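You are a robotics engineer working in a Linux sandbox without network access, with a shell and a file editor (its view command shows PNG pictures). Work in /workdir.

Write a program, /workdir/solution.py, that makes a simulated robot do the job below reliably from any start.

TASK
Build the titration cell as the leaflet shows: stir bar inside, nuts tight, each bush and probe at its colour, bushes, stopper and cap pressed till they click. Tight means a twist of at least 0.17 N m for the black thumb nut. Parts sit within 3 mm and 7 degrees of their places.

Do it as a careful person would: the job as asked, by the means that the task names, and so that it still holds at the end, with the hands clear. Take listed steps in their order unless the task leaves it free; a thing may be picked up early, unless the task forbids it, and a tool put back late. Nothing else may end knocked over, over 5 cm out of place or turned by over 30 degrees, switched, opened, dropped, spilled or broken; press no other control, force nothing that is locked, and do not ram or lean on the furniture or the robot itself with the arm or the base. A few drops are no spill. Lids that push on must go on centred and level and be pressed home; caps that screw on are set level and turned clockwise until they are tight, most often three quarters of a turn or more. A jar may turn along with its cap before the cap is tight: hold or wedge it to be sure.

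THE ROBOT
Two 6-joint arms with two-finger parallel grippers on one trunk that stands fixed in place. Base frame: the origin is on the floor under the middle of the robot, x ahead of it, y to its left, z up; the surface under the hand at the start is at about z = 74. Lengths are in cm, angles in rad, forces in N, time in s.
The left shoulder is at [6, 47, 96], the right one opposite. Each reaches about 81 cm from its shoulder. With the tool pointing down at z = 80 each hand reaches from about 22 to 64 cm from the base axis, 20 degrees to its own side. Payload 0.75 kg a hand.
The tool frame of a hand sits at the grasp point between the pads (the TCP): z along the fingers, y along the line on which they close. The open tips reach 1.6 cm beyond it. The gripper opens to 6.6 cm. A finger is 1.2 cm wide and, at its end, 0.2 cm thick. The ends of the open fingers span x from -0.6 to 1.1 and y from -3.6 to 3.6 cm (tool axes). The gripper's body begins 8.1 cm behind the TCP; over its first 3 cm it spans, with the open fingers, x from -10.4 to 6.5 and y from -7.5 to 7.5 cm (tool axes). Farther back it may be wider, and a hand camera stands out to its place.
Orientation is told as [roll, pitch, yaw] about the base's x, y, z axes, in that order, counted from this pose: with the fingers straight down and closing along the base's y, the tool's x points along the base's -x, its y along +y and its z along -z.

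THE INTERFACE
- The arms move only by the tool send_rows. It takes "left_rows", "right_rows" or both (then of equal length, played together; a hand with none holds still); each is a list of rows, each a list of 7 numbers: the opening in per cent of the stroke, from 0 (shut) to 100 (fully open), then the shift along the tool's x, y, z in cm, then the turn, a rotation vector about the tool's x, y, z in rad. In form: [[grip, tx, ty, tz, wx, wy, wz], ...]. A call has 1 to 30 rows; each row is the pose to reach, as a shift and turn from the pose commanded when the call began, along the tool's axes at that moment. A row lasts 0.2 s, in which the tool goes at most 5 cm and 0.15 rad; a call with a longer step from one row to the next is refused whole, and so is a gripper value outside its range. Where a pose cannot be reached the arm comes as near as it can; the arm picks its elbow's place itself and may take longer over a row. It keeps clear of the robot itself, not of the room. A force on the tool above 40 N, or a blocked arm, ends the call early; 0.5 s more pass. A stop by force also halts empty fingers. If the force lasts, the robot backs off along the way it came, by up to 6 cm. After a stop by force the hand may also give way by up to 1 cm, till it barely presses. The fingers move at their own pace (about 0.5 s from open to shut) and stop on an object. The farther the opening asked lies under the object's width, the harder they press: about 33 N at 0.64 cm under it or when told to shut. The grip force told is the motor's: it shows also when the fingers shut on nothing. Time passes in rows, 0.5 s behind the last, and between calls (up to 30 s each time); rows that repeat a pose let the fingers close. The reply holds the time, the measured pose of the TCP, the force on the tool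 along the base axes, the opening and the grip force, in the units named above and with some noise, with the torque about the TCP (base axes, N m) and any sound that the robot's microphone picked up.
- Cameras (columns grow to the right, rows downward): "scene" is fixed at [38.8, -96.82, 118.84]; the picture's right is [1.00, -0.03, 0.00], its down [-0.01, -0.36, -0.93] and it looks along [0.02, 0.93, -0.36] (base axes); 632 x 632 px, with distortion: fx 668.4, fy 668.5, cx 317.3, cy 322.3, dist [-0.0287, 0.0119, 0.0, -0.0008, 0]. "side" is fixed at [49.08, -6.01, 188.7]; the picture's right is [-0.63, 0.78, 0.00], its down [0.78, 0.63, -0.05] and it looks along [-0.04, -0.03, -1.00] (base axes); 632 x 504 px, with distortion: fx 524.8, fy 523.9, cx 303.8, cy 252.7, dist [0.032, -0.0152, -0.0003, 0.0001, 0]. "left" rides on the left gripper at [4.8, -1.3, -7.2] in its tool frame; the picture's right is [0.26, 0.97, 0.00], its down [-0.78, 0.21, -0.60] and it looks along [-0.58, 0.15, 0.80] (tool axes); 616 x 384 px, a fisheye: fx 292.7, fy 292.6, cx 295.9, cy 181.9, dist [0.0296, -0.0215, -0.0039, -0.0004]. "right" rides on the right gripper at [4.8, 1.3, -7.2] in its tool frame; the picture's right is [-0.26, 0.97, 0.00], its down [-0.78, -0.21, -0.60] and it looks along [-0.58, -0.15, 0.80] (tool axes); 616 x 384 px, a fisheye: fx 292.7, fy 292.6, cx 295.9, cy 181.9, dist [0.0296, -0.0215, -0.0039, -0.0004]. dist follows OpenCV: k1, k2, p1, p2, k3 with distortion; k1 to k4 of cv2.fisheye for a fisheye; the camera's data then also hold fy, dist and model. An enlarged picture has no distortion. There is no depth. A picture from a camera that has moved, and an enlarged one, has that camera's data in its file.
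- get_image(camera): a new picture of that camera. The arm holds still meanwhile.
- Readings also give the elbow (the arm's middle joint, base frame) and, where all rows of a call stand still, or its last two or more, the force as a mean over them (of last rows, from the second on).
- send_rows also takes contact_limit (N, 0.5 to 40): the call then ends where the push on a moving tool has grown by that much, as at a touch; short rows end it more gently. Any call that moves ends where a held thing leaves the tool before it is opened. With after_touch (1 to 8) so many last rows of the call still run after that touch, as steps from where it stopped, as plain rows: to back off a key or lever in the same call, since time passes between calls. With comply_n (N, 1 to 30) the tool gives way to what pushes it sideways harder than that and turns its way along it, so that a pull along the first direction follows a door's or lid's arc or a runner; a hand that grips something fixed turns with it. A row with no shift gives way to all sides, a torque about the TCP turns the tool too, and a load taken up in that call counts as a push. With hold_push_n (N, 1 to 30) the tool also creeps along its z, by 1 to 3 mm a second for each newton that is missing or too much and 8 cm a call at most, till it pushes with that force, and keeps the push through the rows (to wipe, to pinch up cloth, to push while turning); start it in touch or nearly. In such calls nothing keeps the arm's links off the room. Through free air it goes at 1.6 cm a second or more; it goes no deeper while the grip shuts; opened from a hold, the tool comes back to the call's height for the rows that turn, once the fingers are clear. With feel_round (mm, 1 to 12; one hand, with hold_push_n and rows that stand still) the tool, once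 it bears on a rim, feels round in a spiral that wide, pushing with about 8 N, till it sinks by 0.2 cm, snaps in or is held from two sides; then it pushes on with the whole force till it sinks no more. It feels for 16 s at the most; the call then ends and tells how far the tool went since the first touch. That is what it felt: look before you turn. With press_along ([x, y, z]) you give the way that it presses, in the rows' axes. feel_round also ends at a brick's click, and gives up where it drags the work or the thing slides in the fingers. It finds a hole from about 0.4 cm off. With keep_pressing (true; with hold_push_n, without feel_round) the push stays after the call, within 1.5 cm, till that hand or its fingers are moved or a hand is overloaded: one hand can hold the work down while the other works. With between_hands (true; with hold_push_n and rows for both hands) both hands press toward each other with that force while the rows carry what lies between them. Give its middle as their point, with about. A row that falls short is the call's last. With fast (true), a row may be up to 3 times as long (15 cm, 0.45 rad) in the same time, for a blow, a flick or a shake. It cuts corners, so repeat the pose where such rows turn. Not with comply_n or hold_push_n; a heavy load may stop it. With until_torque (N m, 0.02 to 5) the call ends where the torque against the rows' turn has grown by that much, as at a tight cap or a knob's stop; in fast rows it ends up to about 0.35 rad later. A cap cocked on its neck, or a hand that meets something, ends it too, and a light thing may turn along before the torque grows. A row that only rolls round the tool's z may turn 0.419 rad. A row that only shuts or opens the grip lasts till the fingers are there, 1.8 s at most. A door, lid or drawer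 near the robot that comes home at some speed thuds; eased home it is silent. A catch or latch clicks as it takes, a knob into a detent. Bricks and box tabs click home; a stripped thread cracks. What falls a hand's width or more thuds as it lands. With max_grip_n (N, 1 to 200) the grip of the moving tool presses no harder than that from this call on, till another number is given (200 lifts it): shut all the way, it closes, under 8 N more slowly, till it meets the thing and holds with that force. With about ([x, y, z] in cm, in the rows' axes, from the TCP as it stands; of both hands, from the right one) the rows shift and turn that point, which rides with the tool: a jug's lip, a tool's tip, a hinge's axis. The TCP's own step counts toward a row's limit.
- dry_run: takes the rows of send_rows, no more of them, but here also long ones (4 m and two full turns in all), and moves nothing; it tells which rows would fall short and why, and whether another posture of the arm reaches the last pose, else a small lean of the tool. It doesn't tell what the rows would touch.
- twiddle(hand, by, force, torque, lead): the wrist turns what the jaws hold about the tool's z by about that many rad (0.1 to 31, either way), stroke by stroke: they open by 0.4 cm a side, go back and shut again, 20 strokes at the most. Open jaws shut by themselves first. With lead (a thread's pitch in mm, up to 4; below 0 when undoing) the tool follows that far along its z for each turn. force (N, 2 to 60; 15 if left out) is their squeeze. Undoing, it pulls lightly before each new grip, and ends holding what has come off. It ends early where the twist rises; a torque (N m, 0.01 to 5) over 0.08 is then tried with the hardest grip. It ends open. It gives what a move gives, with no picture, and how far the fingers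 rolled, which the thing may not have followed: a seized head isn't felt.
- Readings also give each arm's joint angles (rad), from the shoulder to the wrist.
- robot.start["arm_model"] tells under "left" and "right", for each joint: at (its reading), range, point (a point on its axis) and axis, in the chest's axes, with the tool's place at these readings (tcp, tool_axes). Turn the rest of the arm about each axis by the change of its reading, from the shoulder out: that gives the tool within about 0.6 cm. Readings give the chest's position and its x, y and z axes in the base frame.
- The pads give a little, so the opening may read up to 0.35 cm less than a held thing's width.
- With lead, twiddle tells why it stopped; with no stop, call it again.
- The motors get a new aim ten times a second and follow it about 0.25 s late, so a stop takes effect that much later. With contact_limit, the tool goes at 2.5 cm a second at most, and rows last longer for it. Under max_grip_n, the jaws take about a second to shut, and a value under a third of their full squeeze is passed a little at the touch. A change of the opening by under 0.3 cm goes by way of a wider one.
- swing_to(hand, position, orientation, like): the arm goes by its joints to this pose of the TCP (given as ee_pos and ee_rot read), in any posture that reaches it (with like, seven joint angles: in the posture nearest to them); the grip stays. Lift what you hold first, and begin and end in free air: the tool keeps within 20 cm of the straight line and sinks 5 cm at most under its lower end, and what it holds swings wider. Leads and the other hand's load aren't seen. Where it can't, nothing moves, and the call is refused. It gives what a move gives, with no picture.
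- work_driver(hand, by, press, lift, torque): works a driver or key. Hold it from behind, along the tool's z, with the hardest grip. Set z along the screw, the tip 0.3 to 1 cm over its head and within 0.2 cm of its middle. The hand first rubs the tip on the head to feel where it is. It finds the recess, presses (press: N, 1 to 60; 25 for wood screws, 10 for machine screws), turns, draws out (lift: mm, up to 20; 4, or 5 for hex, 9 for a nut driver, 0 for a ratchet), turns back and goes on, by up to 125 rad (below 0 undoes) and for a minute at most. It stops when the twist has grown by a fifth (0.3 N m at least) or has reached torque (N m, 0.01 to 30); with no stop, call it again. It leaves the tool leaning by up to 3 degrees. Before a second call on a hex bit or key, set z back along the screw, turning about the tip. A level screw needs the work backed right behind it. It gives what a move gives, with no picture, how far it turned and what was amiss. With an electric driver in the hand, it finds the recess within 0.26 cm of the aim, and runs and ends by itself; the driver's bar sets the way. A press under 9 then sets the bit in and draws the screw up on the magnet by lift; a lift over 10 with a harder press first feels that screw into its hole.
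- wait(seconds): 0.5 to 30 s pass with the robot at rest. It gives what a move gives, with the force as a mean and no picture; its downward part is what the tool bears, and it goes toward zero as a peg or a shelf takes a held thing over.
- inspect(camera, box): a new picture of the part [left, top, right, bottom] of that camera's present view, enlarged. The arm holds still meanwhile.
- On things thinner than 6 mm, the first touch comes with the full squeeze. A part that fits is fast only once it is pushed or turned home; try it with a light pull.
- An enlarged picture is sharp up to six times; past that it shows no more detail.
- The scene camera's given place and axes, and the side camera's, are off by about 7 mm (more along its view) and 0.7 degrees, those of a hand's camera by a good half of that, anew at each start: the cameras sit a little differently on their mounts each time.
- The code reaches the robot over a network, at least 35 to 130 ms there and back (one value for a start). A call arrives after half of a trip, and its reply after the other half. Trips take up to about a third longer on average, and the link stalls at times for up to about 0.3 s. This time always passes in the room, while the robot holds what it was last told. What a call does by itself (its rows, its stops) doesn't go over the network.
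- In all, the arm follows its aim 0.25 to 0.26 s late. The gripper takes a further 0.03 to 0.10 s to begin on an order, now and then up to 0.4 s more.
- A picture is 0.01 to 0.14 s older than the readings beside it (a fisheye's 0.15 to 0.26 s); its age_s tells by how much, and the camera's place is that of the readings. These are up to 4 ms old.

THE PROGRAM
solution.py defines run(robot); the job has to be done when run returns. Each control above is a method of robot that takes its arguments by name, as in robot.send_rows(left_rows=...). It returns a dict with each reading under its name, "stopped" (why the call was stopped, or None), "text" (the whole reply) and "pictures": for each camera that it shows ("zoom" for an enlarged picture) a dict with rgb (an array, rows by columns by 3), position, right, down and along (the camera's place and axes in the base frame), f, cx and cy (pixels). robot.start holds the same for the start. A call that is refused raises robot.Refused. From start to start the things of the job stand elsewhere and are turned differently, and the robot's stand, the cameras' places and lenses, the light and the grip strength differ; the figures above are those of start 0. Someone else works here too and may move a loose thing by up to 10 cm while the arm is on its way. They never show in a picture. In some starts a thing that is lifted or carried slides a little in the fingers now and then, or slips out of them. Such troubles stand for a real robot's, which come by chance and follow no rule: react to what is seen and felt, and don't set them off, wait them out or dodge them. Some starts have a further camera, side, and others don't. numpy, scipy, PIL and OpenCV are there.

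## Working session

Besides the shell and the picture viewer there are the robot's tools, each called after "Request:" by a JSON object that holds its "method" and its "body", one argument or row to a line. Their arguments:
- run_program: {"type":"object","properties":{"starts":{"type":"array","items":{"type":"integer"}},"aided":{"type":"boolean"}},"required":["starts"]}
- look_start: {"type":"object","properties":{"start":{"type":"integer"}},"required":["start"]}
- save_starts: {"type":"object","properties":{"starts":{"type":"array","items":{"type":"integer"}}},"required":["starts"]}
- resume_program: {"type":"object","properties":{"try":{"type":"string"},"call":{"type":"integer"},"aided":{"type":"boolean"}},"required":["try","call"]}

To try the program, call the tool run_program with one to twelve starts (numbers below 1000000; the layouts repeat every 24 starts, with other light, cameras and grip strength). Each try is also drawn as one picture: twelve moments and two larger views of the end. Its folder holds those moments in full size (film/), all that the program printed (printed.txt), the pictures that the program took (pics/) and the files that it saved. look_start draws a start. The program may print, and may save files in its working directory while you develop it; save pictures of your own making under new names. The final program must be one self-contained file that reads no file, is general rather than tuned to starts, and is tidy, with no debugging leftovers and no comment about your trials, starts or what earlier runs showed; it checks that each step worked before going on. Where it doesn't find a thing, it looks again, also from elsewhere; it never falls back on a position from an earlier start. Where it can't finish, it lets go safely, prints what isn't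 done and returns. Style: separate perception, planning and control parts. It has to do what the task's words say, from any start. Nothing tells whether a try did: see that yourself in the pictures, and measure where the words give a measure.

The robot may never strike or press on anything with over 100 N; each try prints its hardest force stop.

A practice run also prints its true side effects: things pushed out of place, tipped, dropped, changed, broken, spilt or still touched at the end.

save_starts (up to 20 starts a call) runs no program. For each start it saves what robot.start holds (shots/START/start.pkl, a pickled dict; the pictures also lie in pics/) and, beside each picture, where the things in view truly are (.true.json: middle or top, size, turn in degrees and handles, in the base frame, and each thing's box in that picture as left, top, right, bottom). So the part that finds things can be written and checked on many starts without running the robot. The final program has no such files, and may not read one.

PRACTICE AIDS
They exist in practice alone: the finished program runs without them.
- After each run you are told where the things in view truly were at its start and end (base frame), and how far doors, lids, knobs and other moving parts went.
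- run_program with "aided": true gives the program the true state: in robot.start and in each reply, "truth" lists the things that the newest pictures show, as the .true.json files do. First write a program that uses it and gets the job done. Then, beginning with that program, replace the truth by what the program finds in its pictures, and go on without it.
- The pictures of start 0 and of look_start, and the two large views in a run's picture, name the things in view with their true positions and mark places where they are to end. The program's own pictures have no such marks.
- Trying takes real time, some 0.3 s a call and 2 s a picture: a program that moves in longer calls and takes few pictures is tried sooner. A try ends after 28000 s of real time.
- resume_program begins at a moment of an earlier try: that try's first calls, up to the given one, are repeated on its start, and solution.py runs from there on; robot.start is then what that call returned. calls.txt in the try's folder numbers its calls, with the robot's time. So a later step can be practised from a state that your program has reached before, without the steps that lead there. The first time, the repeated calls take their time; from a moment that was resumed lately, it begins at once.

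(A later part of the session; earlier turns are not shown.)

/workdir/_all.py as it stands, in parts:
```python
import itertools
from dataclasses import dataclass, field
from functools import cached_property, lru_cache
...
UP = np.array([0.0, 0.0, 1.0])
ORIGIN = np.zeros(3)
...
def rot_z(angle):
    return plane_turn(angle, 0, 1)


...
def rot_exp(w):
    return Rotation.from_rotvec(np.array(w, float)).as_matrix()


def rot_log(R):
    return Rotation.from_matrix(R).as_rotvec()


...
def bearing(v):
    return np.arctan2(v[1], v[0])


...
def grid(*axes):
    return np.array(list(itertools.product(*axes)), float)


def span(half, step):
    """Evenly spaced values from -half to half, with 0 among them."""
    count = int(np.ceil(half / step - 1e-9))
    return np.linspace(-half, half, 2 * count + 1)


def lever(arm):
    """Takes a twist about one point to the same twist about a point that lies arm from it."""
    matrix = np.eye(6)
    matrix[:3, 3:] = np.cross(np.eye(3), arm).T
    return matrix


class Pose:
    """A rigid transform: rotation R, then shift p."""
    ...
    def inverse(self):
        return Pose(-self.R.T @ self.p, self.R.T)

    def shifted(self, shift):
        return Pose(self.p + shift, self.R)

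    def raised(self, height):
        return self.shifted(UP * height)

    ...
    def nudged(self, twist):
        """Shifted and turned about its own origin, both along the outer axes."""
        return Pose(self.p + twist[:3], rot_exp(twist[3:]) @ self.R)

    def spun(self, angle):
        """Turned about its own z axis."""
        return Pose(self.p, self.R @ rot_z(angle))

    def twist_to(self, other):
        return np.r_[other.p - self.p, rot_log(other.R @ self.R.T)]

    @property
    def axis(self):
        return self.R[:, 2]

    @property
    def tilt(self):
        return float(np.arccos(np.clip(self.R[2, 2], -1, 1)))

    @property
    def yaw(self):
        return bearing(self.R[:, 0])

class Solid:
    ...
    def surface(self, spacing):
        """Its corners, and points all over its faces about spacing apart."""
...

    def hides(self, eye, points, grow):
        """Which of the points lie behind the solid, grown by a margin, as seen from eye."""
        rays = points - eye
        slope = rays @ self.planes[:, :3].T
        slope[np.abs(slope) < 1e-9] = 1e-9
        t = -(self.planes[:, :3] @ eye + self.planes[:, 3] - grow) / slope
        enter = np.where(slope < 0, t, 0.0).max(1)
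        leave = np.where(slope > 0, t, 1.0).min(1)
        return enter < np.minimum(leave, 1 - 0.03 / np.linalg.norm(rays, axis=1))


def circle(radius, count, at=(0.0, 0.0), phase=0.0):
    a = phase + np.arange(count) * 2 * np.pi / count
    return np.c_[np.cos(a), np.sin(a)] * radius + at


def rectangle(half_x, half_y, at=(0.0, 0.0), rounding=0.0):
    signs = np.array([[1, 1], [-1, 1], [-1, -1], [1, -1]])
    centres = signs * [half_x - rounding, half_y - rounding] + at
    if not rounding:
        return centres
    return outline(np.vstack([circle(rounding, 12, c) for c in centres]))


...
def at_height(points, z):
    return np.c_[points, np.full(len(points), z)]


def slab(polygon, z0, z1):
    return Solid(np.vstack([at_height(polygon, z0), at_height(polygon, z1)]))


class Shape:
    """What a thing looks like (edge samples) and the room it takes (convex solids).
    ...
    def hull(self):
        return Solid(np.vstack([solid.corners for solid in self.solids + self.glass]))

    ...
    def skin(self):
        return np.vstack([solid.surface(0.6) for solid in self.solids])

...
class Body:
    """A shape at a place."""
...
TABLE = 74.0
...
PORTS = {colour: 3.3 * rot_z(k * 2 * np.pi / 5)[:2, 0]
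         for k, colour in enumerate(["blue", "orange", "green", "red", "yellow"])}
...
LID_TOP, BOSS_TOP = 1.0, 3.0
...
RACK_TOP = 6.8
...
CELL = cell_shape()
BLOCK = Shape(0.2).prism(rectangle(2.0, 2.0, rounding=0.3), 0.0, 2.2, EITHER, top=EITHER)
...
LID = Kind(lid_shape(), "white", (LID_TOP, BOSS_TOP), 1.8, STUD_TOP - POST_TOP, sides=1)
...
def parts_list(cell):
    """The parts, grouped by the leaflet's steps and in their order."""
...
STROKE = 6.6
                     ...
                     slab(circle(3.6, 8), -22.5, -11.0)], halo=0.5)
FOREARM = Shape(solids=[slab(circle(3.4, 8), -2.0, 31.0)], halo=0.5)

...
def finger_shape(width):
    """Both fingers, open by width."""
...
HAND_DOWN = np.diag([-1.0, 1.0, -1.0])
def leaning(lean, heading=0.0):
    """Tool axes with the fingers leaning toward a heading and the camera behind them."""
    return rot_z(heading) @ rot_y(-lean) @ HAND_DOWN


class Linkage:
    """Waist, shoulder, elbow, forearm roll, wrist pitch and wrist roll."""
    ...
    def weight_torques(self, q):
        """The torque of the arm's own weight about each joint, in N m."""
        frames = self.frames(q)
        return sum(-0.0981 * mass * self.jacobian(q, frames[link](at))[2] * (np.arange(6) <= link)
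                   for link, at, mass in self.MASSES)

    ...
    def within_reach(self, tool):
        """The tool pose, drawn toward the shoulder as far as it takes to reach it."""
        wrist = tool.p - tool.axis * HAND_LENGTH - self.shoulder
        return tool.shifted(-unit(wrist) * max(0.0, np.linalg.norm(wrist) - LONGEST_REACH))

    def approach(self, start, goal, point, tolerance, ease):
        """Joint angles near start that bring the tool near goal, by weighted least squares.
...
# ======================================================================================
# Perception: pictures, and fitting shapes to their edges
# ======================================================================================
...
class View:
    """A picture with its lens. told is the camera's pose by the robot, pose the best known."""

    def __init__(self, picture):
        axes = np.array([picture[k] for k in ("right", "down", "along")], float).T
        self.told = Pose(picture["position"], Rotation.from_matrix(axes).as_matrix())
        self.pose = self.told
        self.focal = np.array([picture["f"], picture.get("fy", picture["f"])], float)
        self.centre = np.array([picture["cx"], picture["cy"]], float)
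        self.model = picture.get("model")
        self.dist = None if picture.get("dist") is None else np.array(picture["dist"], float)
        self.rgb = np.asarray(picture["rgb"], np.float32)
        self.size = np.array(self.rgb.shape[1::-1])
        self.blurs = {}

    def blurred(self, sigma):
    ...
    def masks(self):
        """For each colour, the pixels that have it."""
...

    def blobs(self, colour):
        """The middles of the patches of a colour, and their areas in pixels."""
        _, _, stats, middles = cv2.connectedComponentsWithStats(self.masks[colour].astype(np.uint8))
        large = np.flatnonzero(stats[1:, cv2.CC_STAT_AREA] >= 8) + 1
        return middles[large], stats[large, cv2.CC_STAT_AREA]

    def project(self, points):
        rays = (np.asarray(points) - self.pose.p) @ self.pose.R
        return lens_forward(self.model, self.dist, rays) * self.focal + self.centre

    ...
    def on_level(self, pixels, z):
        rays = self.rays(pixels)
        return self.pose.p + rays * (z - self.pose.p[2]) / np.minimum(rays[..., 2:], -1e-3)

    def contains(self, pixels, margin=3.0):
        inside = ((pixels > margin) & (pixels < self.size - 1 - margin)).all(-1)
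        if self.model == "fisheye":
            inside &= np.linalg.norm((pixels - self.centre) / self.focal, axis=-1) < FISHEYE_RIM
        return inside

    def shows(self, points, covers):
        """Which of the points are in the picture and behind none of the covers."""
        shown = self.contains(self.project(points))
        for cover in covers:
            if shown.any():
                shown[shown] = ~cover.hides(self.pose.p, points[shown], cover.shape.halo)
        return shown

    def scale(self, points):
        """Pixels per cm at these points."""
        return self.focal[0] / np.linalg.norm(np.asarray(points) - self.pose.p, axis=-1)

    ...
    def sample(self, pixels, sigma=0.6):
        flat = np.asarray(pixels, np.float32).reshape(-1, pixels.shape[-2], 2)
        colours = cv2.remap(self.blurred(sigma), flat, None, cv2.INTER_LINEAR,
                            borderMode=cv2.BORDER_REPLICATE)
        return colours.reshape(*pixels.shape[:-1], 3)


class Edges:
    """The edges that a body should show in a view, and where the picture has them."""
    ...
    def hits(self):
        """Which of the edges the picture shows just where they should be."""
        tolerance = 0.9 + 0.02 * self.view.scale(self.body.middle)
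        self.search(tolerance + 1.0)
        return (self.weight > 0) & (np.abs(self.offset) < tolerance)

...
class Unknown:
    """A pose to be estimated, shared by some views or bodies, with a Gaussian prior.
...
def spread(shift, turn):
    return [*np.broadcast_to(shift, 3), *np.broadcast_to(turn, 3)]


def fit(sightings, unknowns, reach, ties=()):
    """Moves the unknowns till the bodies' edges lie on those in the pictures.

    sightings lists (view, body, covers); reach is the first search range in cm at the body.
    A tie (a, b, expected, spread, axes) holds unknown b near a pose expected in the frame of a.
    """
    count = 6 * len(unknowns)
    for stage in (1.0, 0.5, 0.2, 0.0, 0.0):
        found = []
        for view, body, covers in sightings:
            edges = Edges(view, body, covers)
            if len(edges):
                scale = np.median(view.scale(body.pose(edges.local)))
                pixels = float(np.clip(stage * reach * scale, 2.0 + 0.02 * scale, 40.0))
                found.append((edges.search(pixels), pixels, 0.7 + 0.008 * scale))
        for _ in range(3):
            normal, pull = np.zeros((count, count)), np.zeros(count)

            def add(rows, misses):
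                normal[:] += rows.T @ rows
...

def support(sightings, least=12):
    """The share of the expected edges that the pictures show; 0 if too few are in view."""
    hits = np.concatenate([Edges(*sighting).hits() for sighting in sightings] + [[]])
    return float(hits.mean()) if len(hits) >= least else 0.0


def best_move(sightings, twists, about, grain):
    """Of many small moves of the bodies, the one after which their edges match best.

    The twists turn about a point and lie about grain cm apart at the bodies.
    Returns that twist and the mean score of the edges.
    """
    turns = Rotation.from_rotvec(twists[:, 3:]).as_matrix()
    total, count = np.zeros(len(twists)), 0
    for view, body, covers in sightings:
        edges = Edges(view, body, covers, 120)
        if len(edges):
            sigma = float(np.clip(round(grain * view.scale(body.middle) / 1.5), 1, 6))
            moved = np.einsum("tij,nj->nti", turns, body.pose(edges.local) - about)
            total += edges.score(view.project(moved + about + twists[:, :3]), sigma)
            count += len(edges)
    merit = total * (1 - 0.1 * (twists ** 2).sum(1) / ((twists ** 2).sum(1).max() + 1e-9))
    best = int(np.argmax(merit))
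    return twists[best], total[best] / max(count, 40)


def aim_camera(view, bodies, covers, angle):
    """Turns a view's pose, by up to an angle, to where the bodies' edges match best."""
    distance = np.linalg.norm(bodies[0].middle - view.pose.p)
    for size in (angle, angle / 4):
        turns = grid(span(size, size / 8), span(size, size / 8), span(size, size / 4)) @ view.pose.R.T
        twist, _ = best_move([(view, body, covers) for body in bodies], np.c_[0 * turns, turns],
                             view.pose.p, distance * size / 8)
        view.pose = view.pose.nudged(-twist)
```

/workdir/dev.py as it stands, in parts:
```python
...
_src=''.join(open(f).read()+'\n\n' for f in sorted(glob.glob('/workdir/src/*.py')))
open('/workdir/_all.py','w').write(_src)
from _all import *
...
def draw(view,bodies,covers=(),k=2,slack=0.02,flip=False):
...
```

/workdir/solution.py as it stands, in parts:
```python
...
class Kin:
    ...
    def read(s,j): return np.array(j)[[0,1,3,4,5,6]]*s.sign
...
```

```bash
cd /workdir; export OMP_NUM_THREADS=1; python3 - <<'E'
import re
s=open('src/d_vision.py').read()
def rep(a,b,n=1):
    global s
    assert s.count(a)>=1,a
    s=s.replace(a,b)
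rep('''    """A picture with its lens. told is the camera's pose by the robot, pose the best known."""
''','''    """A picture with its lens. told is the camera's pose by the robot, pose the best known.

    rig lists the bodies that ride with the camera, in its frame, and others the other arm's.
    """
''')
rep('''        self.rgb = np.asarray(picture["rgb"], np.float32)
        self.size = np.array(self.rgb.shape[1::-1])
        self.blurs = {}
''','''        self.rgb = np.asarray(picture["rgb"], np.uint8)
        self.size = np.array(self.rgb.shape[1::-1])
        self.blurs, self.rig, self.others = {}, [], []

    def at(self, pose):
        view = copy.copy(self)
        view.pose = pose
        return view
''')
a=s.index('    def blobs(');b=s.index('    def project(')
s=s[:a]+s[b:]
rep('''        for cover in covers:
            if shown.any():''','''        for cover in [*(b.at(self.pose @ b.pose) for b in self.rig), *self.others, *covers]:
            if shown.any():''')
rep('''        return colours.reshape(*pixels.shape[:-1], 3)''','''        return colours.reshape(*pixels.shape[:-1], 3).astype(np.float32)''')
rep('''def fit(sightings, unknowns, reach, ties=()):''','''def fit(views, bodies, covers, unknowns, reach, ties=()):''')
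rep('''    sightings lists (view, body, covers); reach is the first search range in cm at the body.''','''    covers are the things that may hide them; reach is the first search range in cm.''')
rep('''        for view, body, covers in sightings:
            edges = Edges(view, body, covers)
''','''        for view, body in itertools.product(views, bodies):
            edges = Edges(view, body, covers)
''')
rep('''def support(sightings, least=12):''','''def support(views, body, covers, least=12):''')
rep('''[Edges(*sighting).hits() for sighting in sightings]''','''[Edges(view, body, covers).hits() for view in views]''')
rep('''def best_move(sightings, twists, about, grain):''','''def best_move(views, bodies, covers, twists, about, grain):''')
rep('''    for view, body, covers in sightings:
        edges = Edges(view, body, covers, 120)''','''    for view, body in itertools.product(views, bodies):
        edges = Edges(view, body, covers, 120)''')
rep('''best_move([(view, body, covers) for body in bodies], np.c_[0 * turns, turns],
                             view.pose.p, distance * size / 8)''','''best_move([view], bodies, covers, np.c_[0 * turns, turns], view.pose.p,
                             distance * size / 8)''')
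open('src/d_vision.py','w').write(s)
s=open('src/a_geometry.py').read()
rep('import itertools\n','import copy\nimport heapq\nimport itertools\n')
rep('''        return np.vstack([solid.surface(0.6) for solid in self.solids])''','''        return np.vstack([solid.surface(0.6) for solid in self.solids + self.glass])''')
rep('''    def hides(self, eye, points, grow):
        hidden = np.zeros(len(points), bool)''','''    def gap_to(self, other, most):
        """How far two bodies lie apart, counted up to most."""
        pairs = (self, other), (other, self)
        for a, b in pairs:
            if a.shape.hull.distance((b.middle - a.pose.p) @ a.pose.R) > b.shape.hull.radius + most:
                return most
        return min(a.gaps(b.pose(b.shape.skin), most).min() for a, b in pairs)

    def hides(self, eye, points, grow):
        hidden = np.zeros(len(points), bool)''')
rep('''    @property
    def top(self):
        return self.pose(self.shape.hull.corners)[:, 2].max()
''','''    @property
    def bottom(self):
        return self.pose(self.shape.hull.corners)[:, 2].min()
''')
rep('''    def twist_to(self, other):''','''    def toward(self, other, share):
        return self.nudged(share * self.twist_to(other))

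    def twist_to(self, other):''')
open('src/a_geometry.py','w').write(s)
s=open('src/b_things.py').read()
rep('''FOREARM = Shape(''','''BENCH = Body("bench", Shape(solids=[slab(rectangle(3.0, 60.0, (15.5, 0)), 80.0, 83.6),
                                    *(slab(circle(7.5, 8, (6, y)), 83.0, 99.0) for y in (-47, 47))]),
             Pose())
FOREARM = Shape(''')
open('src/b_things.py','w').write(s)
E
cat > src/e_perception.py <<'E'
# ======================================================================================
# Perception: calibrating the arms, finding the things and gauging what is held
# ======================================================================================

SEEN = 0.6          # the share of a thing's edges that must show for it to count as seen
MAP_PITCH = 0.4


class World:
    """The things on the table; a pose of None means that a thing has not been found."""

    def __init__(self):
        self.cell = Body("cell", CELL)
        self.steps = parts_list(self.cell)
        self.parts = [part for step in self.steps for part in step]
        self.fixtures = []

    @property
    def bodies(self):
        return [body for body in (self.cell, *self.parts, *self.fixtures) if body.pose is not None]


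class Calibration:
    """Learns how the joints and hand cameras truly sit, from pictures of the fingers and cell."""

    OFFSET_SPREAD = np.array([0.015, 0.015, 0.015, 0.04, 0.04, 0.04])
    JOINT_NOISE = np.array([0.002, 0.002, 0.003, 0.006, 0.006, 0.006])
    MOUNT_SPREAD = spread(0.45, 0.006)
    CELL_FREEDOM = [0, 1, 5]

    def __init__(self, arms, cell):
        self.arms, self.cell = arms, cell
        self.samples = {}
        self.mounts = {arm: (arm.mount, np.diag(self.MOUNT_SPREAD) ** 2) for arm in arms}

    def fit_mount(self, arm, views):
        """Fits the open fingers to the median of the pictures, in which the background fades."""
        view = views[0].at(arm.told_mount)
        view.rgb = np.percentile([v.rgb for v in views], 60, axis=0).astype(np.uint8)
        view.blurs, view.rig, view.others = {}, [], []
        fingers = Body("fingers", finger_shape(STROKE), Pose())
        camera = Unknown(view, self.MOUNT_SPREAD)
        shifts = grid(*[span(1.2, 0.12)] * 3, [0], [0], [0])
        view.pose = view.pose.nudged(-best_move([view], [fingers], [], shifts, ORIGIN, 0.12)[0])
        fit([view], [fingers], [], [camera], 0.2)
        if support([view], fingers, []) > SEEN:
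            arm.mount = view.pose
            self.mounts[arm] = view.pose, 4 * camera.covariance

    def add(self, view, angle):
        """Locates a camera, which may be turned by an angle, by the cell in its picture."""
        located = view.at(view.arm.camera_at(view.reading))
        if len(Edges(located, self.cell, [])) < 120:
            return
        aim_camera(located, [self.cell], [], angle)
        camera = Unknown(located, spread(2.0, 0.06))
        for reach in (1.0, 0.4):
            fit([located], [self.cell], [], [camera], reach)
        if support([located], self.cell, [], 100) > SEEN:
            self.samples[view] = self.cell.pose.inverse() @ located.pose, 4 * camera.covariance
            self.solve()

    def solve(self):
        count = 12 * len(self.arms) + len(self.CELL_FREEDOM)
        for _ in range(4):
            blocks = [self.sample_rows(view, count) for view in self.samples]
            blocks += [self.prior_rows(arm, count) for arm in self.arms]
            blocks.append((0.1 * np.eye(count)[-3:], np.zeros(3)))
            step = np.linalg.lstsq(*(np.concatenate(column) for column in zip(*blocks)), rcond=None)[0]
            for arm, change in zip(self.arms, step[:-3].reshape(-1, 12)):
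                arm.offsets, arm.mount = arm.offsets + change[:6], arm.mount.nudged(change[6:])
            self.cell.pose = self.cell.pose.nudged(np.eye(6)[:, self.CELL_FREEDOM] @ step[-3:])

    def sample_rows(self, view, count):
        arm, (relative, covariance) = view.arm, self.samples[view]
        q = view.reading + arm.offsets
        expected, measured = arm.camera_at(view.reading), self.cell.pose @ relative
        jacobian = arm.linkage.jacobian(q, expected.p)
        rows, first = np.zeros((6, count)), 12 * self.arms.index(arm)
        rows[:, first:first + 12] = np.c_[jacobian, np.kron(np.eye(2), arm.linkage.tool(q).R)]
        rows[:, -3:] = -lever(measured.p - self.cell.pose.p)[:, self.CELL_FREEDOM]
        root = whitener(covariance + (jacobian * self.JOINT_NOISE ** 2) @ jacobian.T)
        miss = root @ expected.twist_to(measured)
        root = root / np.sqrt(1 + miss @ miss / 25)
        return root @ rows, root @ expected.twist_to(measured)

    def prior_rows(self, arm, count):
        mount, covariance = self.mounts[arm]
        root = np.diag(np.r_[1 / self.OFFSET_SPREAD, np.zeros(6)])
        root[6:, 6:] = whitener(covariance)
        rows = np.eye(count)[12 * self.arms.index(arm):][:12]
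        return root @ rows, root @ np.r_[-arm.offsets, arm.mount.twist_to(mount)]

    def learn(self, arm, views):
        self.fit_mount(arm, views)
        for view in views * 2:
            if view not in self.samples:
                self.add(view, 0.04 if self.count(arm) > 1 else 0.13)

    def count(self, arm):
        return sum(view.arm is arm for view in self.samples)


def whitener(covariance):
    return np.linalg.inv(np.linalg.cholesky(covariance))


class ColourMap:
    """A level sheet over the table: at each point, the share of the views that see a colour."""

    def __init__(self, views, covers, middle, half, height):
        self.axes = [middle[k] + span(half[k], MAP_PITCH) for k in (0, 1)]
        size = [len(axis) for axis in self.axes]
        points = at_height(grid(*self.axes), TABLE + height)
        seen, votes = np.zeros(len(points)), {}
        for view in views:
            weight = np.minimum(view.scale(points), 12.0) ** 2 * view.shows(points, covers)
            columns, rows = view.project(points[weight > 0]).round().astype(int).T
            seen += weight
            for colour, mask in view.masks.items():
                votes.setdefault(colour, np.zeros(len(points)))[weight > 0] += \
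                    weight[weight > 0] * mask[rows, columns]
        self.shares = {colour: (vote / (seen + 15.0)).reshape(size) for colour, vote in votes.items()}

    def blurred(self, colour, radius):
        return cv2.GaussianBlur(self.shares[colour], (0, 0), radius / MAP_PITCH)

    def peaks(self, merit, least, most):
        found = np.argwhere((merit >= cv2.dilate(merit, np.ones((9, 9)))) & (merit > least))
        return sorted(map(tuple, found), key=lambda cell: -merit[cell])[:most]

    def place(self, cell):
        return np.array([self.axes[0][cell[0]], self.axes[1][cell[1]]])

    def spots(self, colour, most):
        """Where small patches of a colour lie, the clearest first."""
        merit = self.blurred(colour, 0.5) - self.blurred(colour, 2.5)
        return [self.place(cell) for cell in self.peaks(merit, 0.08, most)]

    def lids(self, most):
        """Places and turns at which the five coloured rings of the lid may lie."""
        rings = {colour: np.sqrt(np.clip(self.blurred(colour, 0.9), 0, 0.25)) for colour in PORTS}
        yaws = np.arange(48) * 2 * np.pi / 48
        merits = np.array([sum(np.roll(rings[colour], -(rot_z(yaw)[:2, :2] @ at / MAP_PITCH)
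                                       .round().astype(int), (0, 1))
                               for colour, at in PORTS.items()) for yaw in yaws])
        return [(self.place(cell), yaws[merits.argmax(0)[cell]])
                for cell in self.peaks(merits.max(0), 0.2, most)]


class Sight:
    """Takes pictures and keeps the world up to date with them."""

    def __init__(self, robot, arms, world):
        self.robot, self.arms, self.world = robot, arms, world
        self.calibration = Calibration(arms, world.cell)
        self.lenses = {arm: View(robot.start["pictures"][arm.side]) for arm in arms}

    def take(self, arm):
        return self.hand_view(arm, self.robot.get_image(camera=arm.side)["pictures"][arm.side])

    def zoom(self, arm, point, radius):
        """An enlarged picture of what lies within a radius of a point; None if out of sight."""
        lens = self.lenses[arm].at(arm.camera)
        half = np.clip(radius * lens.scale(point), 32, lens.size[1] / 2 - 1)
        if not lens.contains(lens.project(point)):
            return None
        middle = np.clip(lens.project(point), half, lens.size - 1 - half)
        box = [int(round(edge)) for edge in (*(middle - half), *(middle + half))]
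        return self.hand_view(arm, self.robot.inspect(camera=arm.side, box=box)["pictures"]["zoom"])

    def hand_view(self, arm, picture):
        view = View(picture)
        view.arm, view.reading, view.pose = arm, arm.reading, arm.camera
        view.rig = [body.at(view.pose.inverse() @ body.pose) for body in arm.bodies()]
        view.others = [body for other in self.arms if other is not arm for body in other.bodies()]
        return view

    def find_cell(self, view, tilt):
        """Searches a picture, whose camera may be off by a tilt, for the cell."""
        cell = Body("cell", CELL)
        shifts = grid(span(4.0, 0.5), span(4.0, 0.5), [0], [0], [0], span(0.3, 0.15))
        trials = []
        for x, y in grid(np.arange(34, 75, 8), np.arange(-28, 29, 8)):
            cell.pose = Pose([x, y, TABLE])
            twist, score = best_move([view], [cell], [], shifts, cell.pose.p, 0.5)
            trials.append((score, cell.pose.nudged(twist)))
        best = 0.0, None
        for _, cell.pose in sorted(trials, key=lambda trial: -trial[0])[:10]:
            for reach in (1.2, 0.8, 0.4):
                fit([view], [cell], [], [Unknown(cell, spread(2.0, (tilt, tilt, 0.2)))], reach)
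            best = max(best, (support([view], cell, [], 150), cell.pose), key=lambda b: b[0])
        if best[0] > SEEN:
            at = view.on_level(view.project(best[1].p), TABLE)
            self.world.cell.pose = Pose(at, rot_z(best[1].yaw))
        return best[0] > SEEN

    def place_views(self, views):
        """Puts the cameras of earlier views where the calibration now has them."""
        for view in views:
            view.pose = view.arm.camera_at(view.reading)

    def match(self, body, guesses, views, turn):
        """Fits a body on the table from the best of some poses; gives its support and pose."""
        covers = self.world.bodies
        middle = body.at(guesses[0]).middle
        others = [cover for cover in covers if cover.name != body.name]
        views = [view for view in views if view.shows(middle[None], others)[0]]
        views = sorted(views, key=lambda view: -view.scale(middle))[:4]
        if not views:
            return 0.0, guesses[0]
        twists = grid(span(1.2, 0.2), span(1.2, 0.2), [0], [0], [0], span(turn, turn / 2) if turn else [0])
        trials = []
        for guess in guesses:
            twist, score = best_move(views, [body.at(guess)], covers, twists, middle, 0.2)
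            trials.append((score, guess.turned(rot_exp(twist[3:]), middle).shifted(twist[:3])))
        body = body.at(max(trials, key=lambda trial: trial[0])[1])
        views = [view.at(view.pose) for view in views]
        unknowns = [Unknown(body, spread((1.0, 1.0, 1e-3), (1e-4, 1e-4, turn + 1e-4)))]
        fit(views, [body], covers, unknowns + [Unknown(v, spread(0.1, 1e-4)) for v in views], 0.3)
        return support(views, body, covers), body.pose

    def candidates(self, part, rest, views, sheet):
        """The supports and poses of all that looks like a part in one of its ways to rest."""
        kind, resting = part.kind, part.kind.rests[rest].raised(TABLE)
        if kind is LID:
            return [self.match(part, [Pose([*at, TABLE], rot_z(yaw))], views, 0.1)
                    for at, yaw in sheet(LID_TOP).lids(3)]
        headings = np.arange(8) * np.pi / 4 if rest == "lying" else [0.0]
        turned = [resting.turned(rot_z(heading), resting(kind.mark)) for heading in headings]
        height = RACK_TOP + 1.2 if rest == "racked" else 0.7
        return [self.match(part, [pose.shifted([*(at - resting(kind.mark)[:2]), 0]) for pose in turned],
                           views, 0.4 if rest == "lying" else 0.0)
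                for at in sheet(height).spots(kind.colour, 8)]

    def search(self, parts, views, middle, half, upset=False):
        """Looks for parts within half of a middle; upset ones may rest in any way."""
        sheet = lru_cache(lambda height: ColourMap(views, self.world.bodies, middle, half, height))
        found = [(share, pose, part) for part in parts
                 for rest in list(part.kind.rests)[:None if upset else 1]
                 for share, pose in self.candidates(part, rest, views, sheet) if share > SEEN]
        for _, pose, part in sorted(found, key=lambda f: -f[0]):
            mark = pose(part.kind.mark)[None]
            if part.pose is None and all(b.gaps(mark, 1.0)[0] > 0.2 for b in self.world.bodies):
                part.pose = pose

    def survey(self, views):
        """Finds the parts not yet found, the larger first, and what else stands among them."""
        world = self.world
        middle, half = world.cell.pose.p + [-2.0, 0.0, 0.0], (26.0, 50.0)
        probes = [part for part in world.parts if "racked" in part.kind.rests]
        for group in ([part for part in world.parts if part.kind is LID], probes, world.parts):
            self.search([part for part in group if part.pose is None], views, middle, half)
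            racked = [probe.pose.p[:2] for probe in probes if probe.pose is not None]
            if group is probes and len(racked) > 2:
                world.fixtures = [rack_around(racked)]
        block = Body("block", BLOCK)
        found = [self.match(block, [Pose([*at, TABLE], world.cell.pose.R)], views, 0.2)
                 for at in ColourMap(views, world.bodies, middle, half, 2.2).spots("black", 8)]
        world.fixtures += [block.at(pose) for share, pose in found if share > SEEN]


def rack_around(places):
    middle, size, degrees = cv2.minAreaRect(np.array(places, np.float32))
    shape = Shape(solids=[slab(rectangle(size[0] / 2 + 2.0, size[1] / 2 + 2.0), 0.0, RACK_TOP)])
    return Body("rack", shape, Pose([*middle, TABLE], rot_z(np.radians(degrees))))
E
cat > src/g_control.py <<'E'
# ======================================================================================
# Control: moving an arm with soft, sticking joints
# ======================================================================================

# How far a joint's aim leads its angle while that falls and while it rises: a fixed part
# in rad, and a part for each N m of the arm's weight on the joint.
LEAD_FALLING = np.array([[-0.7, -2.8, -8.2, -4.8, -6.4, -5.0], [0, -4.6, -2.5, -19, 0, 0]]) * 1e-3
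LEAD_RISING = np.array([[0.7, -2.0, 12.6, 4.8, 6.7, 5.0], [0, -0.5, -3.4, -19, -14, 0]]) * 1e-3
STIFFNESS = np.array([43.0, 250.0, 230.0, 20.0, 50.0, 10.0])     # N m per rad
LEAST_STEP = 4e-4


class Arm:
    """One arm. reading and aim are the robot's joint angles, q the true ones."""

    def __init__(self, robot, side):
        start = robot.start
        self.robot, self.side = robot, side
        self.signs = np.array([-1, 1, 1, -1, 1, -1]) if side == "left" else np.ones(6)
        self.linkage = Linkage(np.add(start["chest position"], start["arm_model"][side]["point"][1]))
        self.offsets, self.bias = np.zeros(6), Pose()
        self.note(start)
        self.aim, self.opening = self.reading, STROKE
        self.told_mount = self.linkage.tool(self.reading).inverse() @ View(start["pictures"][side]).told
        self.mount = self.told_mount

    def note(self, reply):
        def told(name):
            return np.array(reply[f"{self.side}_{name}"], float)

        tool = Pose(told("ee_pos"), Rotation.from_euler("xyz", told("ee_rot")).as_matrix() @ HAND_DOWN)
        angles = np.delete(told("joint angles"), 2) * self.signs
        self.reading = self.linkage.approach(angles, tool, ORIGIN, spread(0.01, 1e-3), 1e-3)
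        self.width, self.force = float(told("gripper_width")), told("ft_force")
        self.torque, self.text = told("wrist_torque"), reply["text"]

    @property
    def q(self):
        return self.reading + self.offsets

    @property
    def tool(self):
        return self.bias @ self.linkage.tool(self.q)

    @property
    def camera(self):
        return self.tool @ self.mount

    def camera_at(self, reading):
        return self.linkage.tool(reading + self.offsets) @ self.mount

    def bodies(self):
        return self.linkage.bodies(self.q, self.width, self.side)

    def aim_for(self, q, step):
        """The aim that brings each joint to q by a step, or leaves it at rest."""
        load = np.array([np.ones(6), self.linkage.weight_torques(q)])
        falling, rising = (LEAD_FALLING * load).sum(0), (LEAD_RISING * load).sum(0)
        share = (1 + np.sign(step) * (np.abs(step) > LEAST_STEP)) / 2
        return q - self.offsets + falling + share * (rising - falling)

    def send(self, aims, **options):
        """Plays joint aims as rows; False if the robot cut them short."""
        rows, last = [], self.aim
        for aim in aims:
            twist = self.linkage.tool(last).twist_to(self.linkage.tool(aim))
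            count = int(max(np.linalg.norm(twist[:3]) / 4.0, np.linalg.norm(twist[3:]) / 0.13)) + 1
            rows += list(np.linspace(last, aim, count + 1)[1:])
            last = aim
        for first in range(0, len(rows), 30):
            origin = self.linkage.tool(self.aim).inverse()
            steps = [origin @ self.linkage.tool(aim) for aim in rows[first:first + 30]]
            grip = 100 * self.opening / STROKE
            table = [[float(value) for value in (grip, *step.p, *rot_log(step.R))] for step in steps]
            reply = self.robot.send_rows(**{f"{self.side}_rows": table}, **options)
            self.note(reply)
            self.aim = self.reading if reply["stopped"] else rows[first:first + 30][-1]
            if reply["stopped"]:
                return False
        return True

    def track(self, path, **options):
        """Follows true joint angles and comes to rest at the last."""
        aims = [self.aim_for(q, q - before) for before, q in zip([self.q, *path], path)]
        return self.send(aims + aims[-1:], **options)

    def swing(self, q):
        """Goes to true joint angles through free air; False if the robot will not."""
        aim = self.aim_for(q, q - self.q)
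        tool = self.linkage.tool(aim)
        try:
            reply = self.robot.swing_to(
                hand=self.side, position=tool.p.tolist(),
                orientation=Rotation.from_matrix(tool.R @ HAND_DOWN).as_euler("xyz").tolist(),
                like=np.insert(aim * self.signs, 2, 0.0).tolist())
        except self.robot.Refused:
            return False
        self.note(reply)
        self.aim, self.bias = self.reading if reply["stopped"] else aim, Pose()
        return not reply["stopped"]

    def line_to(self, goal, pace):
        """Joint angles along a straight line to a tool pose, pace cm apart."""
        goal, path = self.bias.inverse() @ goal, [self.q]
        start = self.linkage.tool(self.q)
        twist = start.twist_to(goal)
        count = int(max(np.linalg.norm(twist[:3]) / pace, np.linalg.norm(twist[3:]) / 0.1)) + 1
        for share in np.arange(1, count + 1) / count:
            tool = self.linkage.within_reach(start.toward(goal, share))
            path.append(self.linkage.approach(path[-1], tool, ORIGIN, spread(0.005, 0.002), 0.1))
        return path[1:]

    def glide(self, goal, pace=2.0, **options):
        return self.track(self.line_to(goal, pace), **options)

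    def open_to(self, width, **options):
        self.opening = float(np.clip(width, 0.0, STROKE))
        return self.send([self.aim] * 3, **options)
E
cat > src/f_planning.py <<'E'
# ======================================================================================
# Planning: where to look from, how to hold a part and which way to carry it
# ======================================================================================

TRAVEL_GAP = 2.5


def clearance(moving, fixed, most):
    """The least gap between two lists of bodies, or of the first above the table."""
    gaps = [body.bottom - TABLE for body in moving]
    return min(most, *gaps, *(a.gap_to(b, most) for a in moving for b in fixed))


class Planner:
    """Chooses postures and ways for the arms from what is known of the world."""

    def __init__(self, arms, world):
        self.arms, self.world = arms, world

    def viewing(self, arm, target, distance, slant, lean, swerve=0.0):
        """Joint angles from which the camera sees a target, slanting from straight down."""
        heading = bearing(target - arm.linkage.shoulder) + swerve
        R = leaning(lean, heading)
        eye = target - distance * leaning(slant, heading)[:, 2]
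        tool = arm.linkage.within_reach(Pose(eye - R @ arm.mount.p, R))
        return arm.linkage.solve(tool.p, tool.R)

    def watching(self, arm):
        """The posture in which an idle arm looks on."""
        return self.viewing(arm, self.world.cell.pose.p + UP * 12.0, 32.0, 1.15, 0.95)

    def tour(self, arm):
        """Postures from which to see the cell from all round, and the arm's half of the table."""
        cell, side = self.world.cell.pose.p, np.sign(arm.linkage.shoulder[1])
        near = [(34, 0.8, 0.5, 0.0), (27, 0.55, 0.25, 0.55), (27, 0.95, 0.7, 0.55),
                (24, 0.95, 0.7, 0.0), (27, 0.95, 0.7, -0.55), (27, 0.55, 0.25, -0.55)]
        far = [(6, 27), (-12, 31), (-12, 12)]
        return ([self.viewing(arm, cell + UP * 6.0, distance, slant, lean, swerve * side)
                 for distance, slant, lean, swerve in near]
                + [self.viewing(arm, cell + [x, y * side, 0], 33.0, 0.45, 0.15) for x, y in far])

    def obstacles(self, arm, load=None):
        others = [body for other in self.arms if other is not arm for body in other.bodies()]
        return [body for body in (*self.world.bodies, *others, BENCH) if body is not load]

    def swings(self, arm, goal, load=None, hold=None):
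        """Pairs of postures over the arm's own and over a goal, with a clear swing between."""
        def moving(q):
            bodies = arm.linkage.bodies(q, max(arm.width, arm.opening), arm.side)
            return bodies + ([load.at(bodies[0].pose @ hold)] if load else [])

        def lifted(q, level):
            height = max(0.0, TABLE + level - min(body.bottom for body in moving(q)))
            tool = arm.linkage.within_reach(arm.linkage.tool(q).raised(height))
            return arm.linkage.solve(tool.p, tool.R, q) if height else q

        fixed = self.obstacles(arm, load)
        for level in (4.0, 7.0, 10.0, 13.0, 15.5, 18.0, 20.5, 24.0, 30.0):
            a, b = lifted(arm.q, level), lifted(goal, level)
            way = np.linspace(a, b, int(np.abs(b - a) @ [25, 25, 15, 5, 5, 3]) + 3)
            if level == 30.0 or all(clearance(moving(q), fixed, TRAVEL_GAP) >= TRAVEL_GAP for q in way):
                yield a, b
E
cat > src/h_job.py <<'E'
# ======================================================================================
# The job
# ======================================================================================


class Trouble(Exception):
    """Something went wrong that the step at hand cannot mend by itself."""


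class Job:
    def __init__(self, robot):
        self.robot = robot
        self.arms = [Arm(robot, "left"), Arm(robot, "right")]
        self.world = World()
        self.sight = Sight(robot, self.arms, self.world)
        self.planner = Planner(self.arms, self.world)

    def travel(self, arm, goal, load=None, hold=None):
        """Takes an arm, over all that stands in its way, to a posture in free air."""
        for rise, over in self.planner.swings(arm, goal, load, hold):
            if np.abs(rise - arm.q).max() > 0.01:
                arm.glide(arm.bias @ arm.linkage.tool(rise))
            if arm.swing(over):
                arm.glide(arm.linkage.tool(goal))
                return
        raise Trouble(f"the {arm.side} arm finds no way")

    def explore(self):
        sight = self.sight
        if not sight.find_cell(View(self.robot.start["pictures"]["scene"]), 0.015):
            raise Trouble("the cell was not found")
        views = []
        self.travel(self.arms[1], self.planner.watching(self.arms[1]))
        for arm in self.arms:
            own = []
            for posture in self.planner.tour(arm):
                self.travel(arm, posture)
                own.append(sight.take(arm))
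            self.travel(arm, self.planner.watching(arm))
            sight.calibration.learn(arm, own)
            views += own
        sight.place_views(views)
        self.views = views
        sight.survey(views)
E
cat > hook.py <<'E'
# ---- development hook ----
import pickle as _pk, io as _io, time as _time, traceback as _tb, base64 as _b64, zlib as _zl, os as _os
np.set_printoptions(precision=2,suppress=True,linewidth=200)
class Proxy:
    def __init__(s,robot,n=0):
        s.robot,s.n,s.start,s.Refused,s.log,s.truth,s.job=robot,n,robot.start,robot.Refused,[],{},None
        s.keep(robot.start)
    def keep(s,r):
        t=r.get('truth') or []
        if isinstance(t,dict): t=t.get('things',t)
        if t: s.last_truth=t
    def __getattr__(s,name):
        f=getattr(s.robot,name)
        def call(**kw):
            t0=_time.time()
            try: r=f(**kw)
            except s.Refused as e:
                print('REFUSED',name,str(e)[:200]);s.log.append(dict(n=s.n,name=name,refused=str(e)));raise
            s.n+=1;s.keep(r)
            fr=_tb.extract_stack()[-6:-1]
            s.log.append(dict(n=s.n,name=name,kw=kw,r={k:v for k,v in r.items() if k!='pictures'},dt=_time.time()-t0,where=[x.name for x in fr],
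                 before={a.side:(a.aim,a.reading,a.offsets,a.bias.p,a.bias.R) for a in s.job.arms} if s.job else None))
            if r.get('stopped'): print('  STOP',s.n,name,str(r['stopped'])[:150])
            extra=[l for l in r['text'].split('\n') if l and not l.startswith(('left_','right_','time','chest')) and name not in('get_image','inspect')]
            if extra and any(w in ' '.join(extra).lower() for w in ('sound','click','thud','crack','hear','short','left the')): print('  TEXT',s.n,' | '.join(extra)[:260])
            return r
        return call
def _named():
    d={}
    for k,v in globals().items():
        if isinstance(v,(type,Kind,Shape)) and getattr(v,'__module__',None) in (Pose.__module__,): d[k]=v
        if k in('BUSHES','PROBES'): d.update({f'{k}.{c}':x for c,x in v.items()})
    d.update({k+'.shape':v.shape for k,v in list(d.items()) if isinstance(v,Kind)})
    d['BENCH']=BENCH
    d.update({f'F.{w/10}':finger_shape(round(w/10,1)) for w in range(0,68)})
    return d
def dumps(obj):
    ids={id(v):k for k,v in _named().items()}
    class P(_pk.Pickler):
        def persistent_id(s,o):
            if isinstance(o,Proxy): return 'ROBOT'
            return ids.get(id(o))
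    b=_io.BytesIO();P(b,4).dump(obj);return b.getvalue()
def loads(b,robot=None):
    d=_named();d['ROBOT']=robot
    class U(_pk.Unpickler):
        def persistent_load(s,k): return d[k]
    return U(_io.BytesIO(b)).load()
def _view_state(v):
    d={k:x for k,x in v.__dict__.items() if k not in('masks','blurs')};d['blurs']={}
    if not KEEP_RGB[0]: d['rgb']=None
    return d
KEEP_RGB=[True];View.__getstate__=_view_state
def save(name,obj,rgb=True):
    KEEP_RGB[0]=rgb;open(name,'wb').write(_zl.compress(dumps(obj),1));KEEP_RGB[0]=True
def load(name,robot=None): return loads(_zl.decompress(open(name,'rb').read()),robot)
def snap(job,tag=''):
    save(f'state_{job.robot.n:04d}.bin',job,rgb=False);print(f'[{job.robot.n}] t={_time.time()-T0:.0f} cpu={_time.process_time():.0f}',tag)
T0=_time.time()
def run(robot):
    if RESUME:
        px=Proxy(robot,RESUME[1]);job=load(f'/workdir/runs/{RESUME[0]}/state_{RESUME[1]:04d}.bin',px)
    else:
        px=Proxy(robot);job=Job(px)
    px.job=job
    try: main(job)
    except Exception: print(_tb.format_exc()[-1500:])
    finally: _pk.dump(px.log,open('log.pkl','wb'))
E
cat > mk.py <<'E'
import sys,glob
src='\n\n'.join(open(f).read() for f in sorted(glob.glob('/workdir/src/*.py')))
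if len(sys.argv)>1:
    src+='\n\n'+open('/workdir/hook.py').read()+'\n'+open(sys.argv[1]).read()+'\nRESUME=%r\n'%((sys.argv[2],int(sys.argv[3])) if len(sys.argv)>2 else None,)
compile(src,'solution.py','exec');open('/workdir/solution.py','w').write(src)
E
sed -i "s#^open('/workdir/_all.py','w').write(_src)#open('/workdir/_all.py','w').write(_src+open('/workdir/hook.py').read())#" dev.py
mkdir -p x; cat > x/explore.py <<'E'
def main(job):
    try: job.explore()
    finally: save('explore.bin',job)
    c=job.sight.calibration
    print('cell',job.world.cell.pose.p,round(job.world.cell.pose.yaw,3),[c.count(a) for a in job.arms])
    print('missing',[p.name for p in job.world.parts if p.pose is None],[f.name for f in job.world.fixtures])
    snap(job)
E
cat > t9.py <<'E'
from dev import *
import time
class R:
    Refused=Exception
for i in (0,1,15,18):
    R.start=pickle.load(open(f'shots/{i}/start.pkl','rb'));j=Job(R);t=time.time()
    print(i,j.sight.find_cell(View(R.start['pictures']['scene']),0.015),j.world.cell.pose and j.world.cell.pose.p,round(time.time()-t,1))
    if j.world.cell.pose is None: continue
    for a in j.arms[::-1]:
        for q in [j.planner.watching(a)]+(j.planner.tour(a) if a.side=='left' and i<2 else []):
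            t=time.time();u,v=next(j.planner.swings(a,q));print(a.side,q,a.linkage.tool(q).p,a.linkage.tool(u).p[2].round(),a.linkage.tool(v).p[2].round(),round(time.time()-t,2));a.reading=q
E
python3 t9.py; python3 mk.py x/explore.py
```

```text
0 True [49.21  1.6  74.  ] 4.2
right [ 0.8  -0.1   2.24  0.56  0.07 -0.59] [ 36.45 -14.61  98.77] 107.0 99.0 0.03
left [-0.76 -0.17  2.31 -0.63  0.07  0.66] [36.06 17.31 98.88] 106.0 99.0 0.03
left [-0.77  0.06  1.79 -0.02  0.79  0.05] [38.72 14.51 99.7 ] 99.0 100.0 0.01
left [-0.91  0.59  1.01  0.16  1.34 -0.68] [42.27  4.79 97.22] 100.0 97.0 2.35
left [-1.12  0.32  1.74  0.79  0.75 -1.37] [36.48  6.33 93.35] 97.0 93.0 0.07
left [-0.78  0.27  1.88 -0.08  0.29  0.1 ] [42.51 10.52 91.6 ] 93.0 92.0 0.06
left [-0.46  0.37  1.65 -0.78  0.8   1.37] [47.65 15.09 93.35] 92.0 93.0 0.04
left [-0.67  0.67  0.88 -0.16  1.4   0.71] [48.91  9.24 97.22] 93.0 97.0 0.02
left [-0.33  0.21  1.6  -0.01  1.18  0.03] [47.81 32.75 97.29] 97.0 97.0 0.02
left [-0.38 -0.38  2.26 -0.01  1.12  0.06] [30.14 37.29 97.29] 97.0 97.0 0.02
left [-0.78 -0.01  1.88 -0.01  1.12  0.04] [32.43 20.62 97.29] 97.0 97.0 0.01
1 True [58.39 -9.79 74.  ] 4.0
right [ 0.57 -0.12  2.26  0.62  0.06 -0.64] [ 42.34 -22.73  98.75] 105.0 99.0 0.03
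left [-0.79  0.26  1.75 -0.14  0.18  0.16] [45.45  6.1  98.94] 103.0 99.0 0.03
left [-0.8   0.57  1.03 -0.01  1.04  0.03] [48.09  3.24 99.76] 99.0 100.0 0.03
left [-0.91  0.92  0.5   0.15  1.52 -0.62] [45.97  0.57 94.47] 100.0 94.0 0.01
left [-1.06  0.81  0.89  0.57  0.99 -0.99] [45.73 -4.9  93.41] 94.0 93.0 0.04
left [-0.8   0.72  1.1  -0.03  0.61  0.04] [51.81 -0.8  91.67] 93.0 92.0 0.03
left [-0.56  0.91  0.69 -0.56  1.09  0.96] [57.01  3.71 93.41] 92.0 93.0 0.01
left [-0.71  0.93  0.5  -0.15  1.52  0.66] [50.29  4.64 94.1 ] 93.0 94.0 0.01
left [-0.45  0.72  0.76 -0.    1.51  0.02] [57.53 22.13 97.34] 94.0 97.0 0.01
left [-0.53  0.06  1.79 -0.01  1.13  0.04] [40.03 26.76 97.34] 97.0 97.0 0.02
left [-0.81  0.48  1.19 -0.    1.33  0.03] [41.74  9.25 97.34] 97.0 97.0 0.01
15 False None 3.8
18 True [ 42.53 -10.57  74.  ] 3.2
right [ 0.7  -0.59  2.64  0.44  0.16 -0.49] [ 28.88 -25.93  98.82] 113.0 99.0 0.13
left [-0.97 -0.    2.12 -0.4   0.08  0.42] [32.53  7.4  98.77] 100.0 99.0 0.07
```

```bash
cd /workdir; export OMP_NUM_THREADS=1; cat > t9.py <<'E'
from dev import *
import time
class R:
    Refused=Exception
ims=[]
_all.SEEN=0.3
for i in (1,15):
    R.start=pickle.load(open(f'shots/{i}/start.pkl','rb'));j=Job(R);t=time.time();v=View(R.start['pictures']['scene'])
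    print(i,j.sight.find_cell(v,0.015),j.world.cell.pose.p,j.world.cell.pose.yaw,support([v],j.world.cell,[]))
    p=v.project(j.world.cell.middle).astype(int)*4
    ims.append(draw(v,[j.world.cell],k=4)[p[1]-250:p[1]+250,p[0]-350:p[0]+350])
sheet(ims,'v/a.png')
E
python3 t9.py
```

```text
Traceback (most recent call last):
  File "/workdir/t9.py", line 6, in <module>
    _all.SEEN=0.3
    ^^^^
NameError: name '_all' is not defined. Did you mean: 'all'?
```

View /workdir/v/a.png

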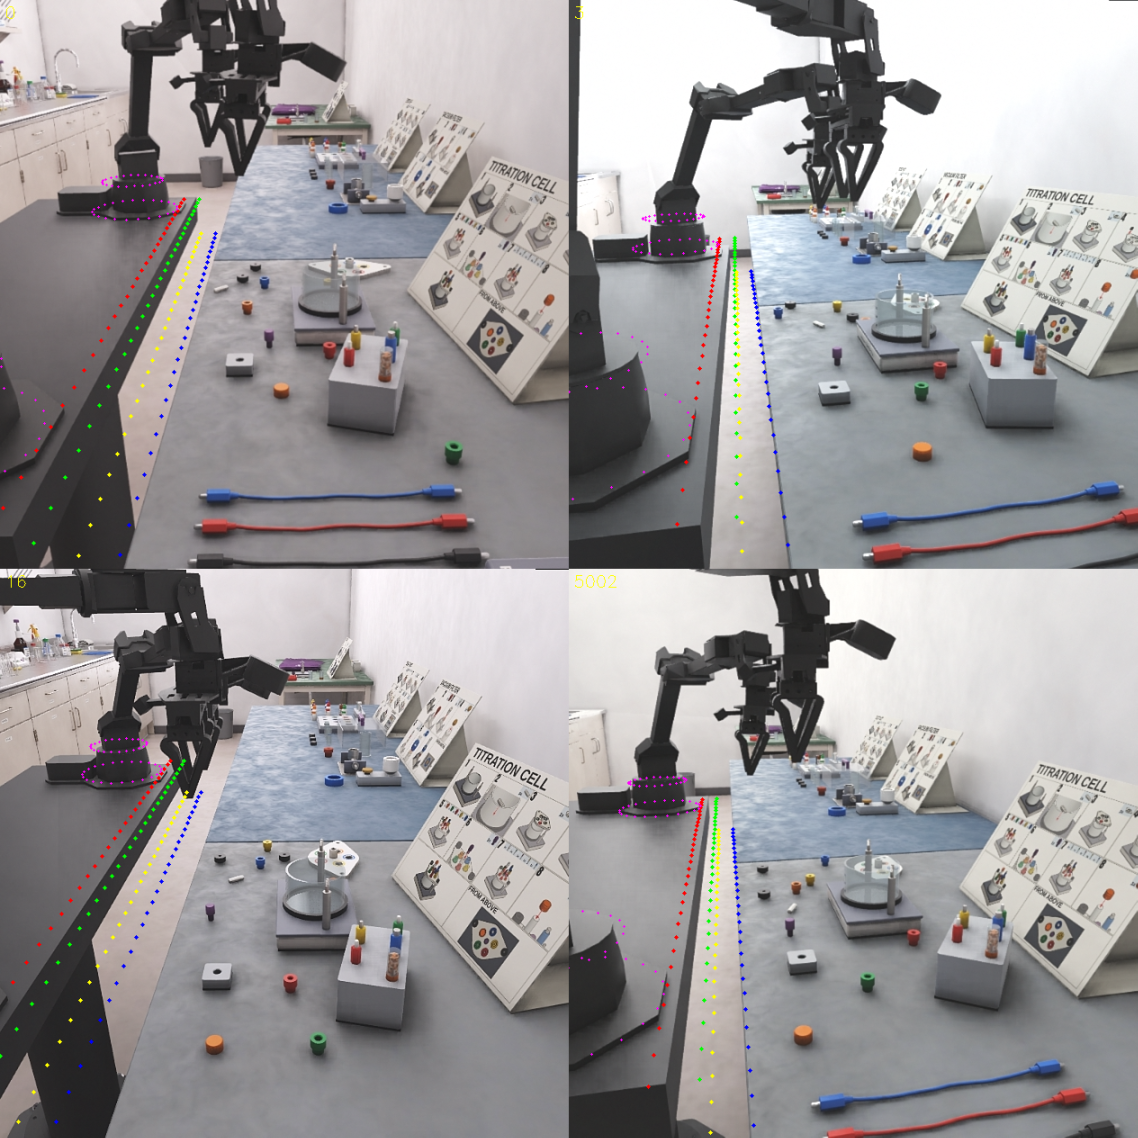

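```bash
cd /workdir; export OMP_NUM_THREADS=1; python3 - <<'E'
s=open('src/e_perception.py').read()
a=s.index('    def find_cell(');b=s.index('    def place_views(')
s=s[:a]+'''    def find_cell(self, view, tilt):
        """Searches a picture, whose camera may be off by a tilt, for the cell."""
        def guess(pose, half):
            shifts = grid(span(half, 0.5), span(half, 0.5), [0], [0], [0], span(0.3, 0.15))
            twist, score = best_move([view], [cell.at(pose)], [], shifts, pose.p, 0.5)
            return score, pose.nudged(twist)

        def refine(pose):
            body, seen = cell.at(pose), view.at(view.pose)
            unknowns = [Unknown(body, spread((9.0, 9.0, 1e-3), (1e-4, 1e-4, 0.2))),
                        Unknown(seen, spread(0.7, tilt))]
            for reach in (1.2, 0.8, 0.4):
                fit([seen], [body], [], unknowns, reach)
            return support([seen], body, [], 150), body.pose

        cell = self.world.cell
        guesses = [guess(Pose([x, y, TABLE]), 4.0)
                   for x, y in grid(np.arange(34, 75, 6), np.arange(-30, 31, 6))]
        guesses.sort(key=lambda scored: -scored[0])
        share, pose = max((refine(pose) for _, pose in guesses[:12]), key=lambda scored: scored[0])
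        if share > SEEN:
            cell.pose = pose
        return share > SEEN

'''+s[b:]
open('src/e_perception.py','w').write(s)
E
cat > t9.py <<'E'
from dev import *
import time,_all
class R:
    Refused=Exception
ims=[]
_all.SEEN=0.3
for i in (1,15):
    R.start=pickle.load(open(f'shots/{i}/start.pkl','rb'));j=Job(R);t=time.time();v=View(R.start['pictures']['scene'])
    print(i,j.sight.find_cell(v,0.012),j.world.cell.pose.p,j.world.cell.pose.yaw,time.time()-t)
    aim_camera(v,[j.world.cell],[],0.03);fit([v],[j.world.cell],[],[Unknown(v,spread(0.7,0.012))],0.5);print(support([v],j.world.cell,[]))
    p=v.project(j.world.cell.middle).astype(int)*4
    ims.append(draw(v,[j.world.cell],k=4)[p[1]-250:p[1]+250,p[0]-350:p[0]+350])
sheet(ims,'v/a.png')
E
python3 t9.py
```

```text
1 True [56.87 -5.48 74.  ] -0.003382843066526619 8.964300632476807
0.7800687285223368
15 True [47.06 14.07 74.  ] -0.0023284814686529904 8.058919429779053
0.5170068027210885
```

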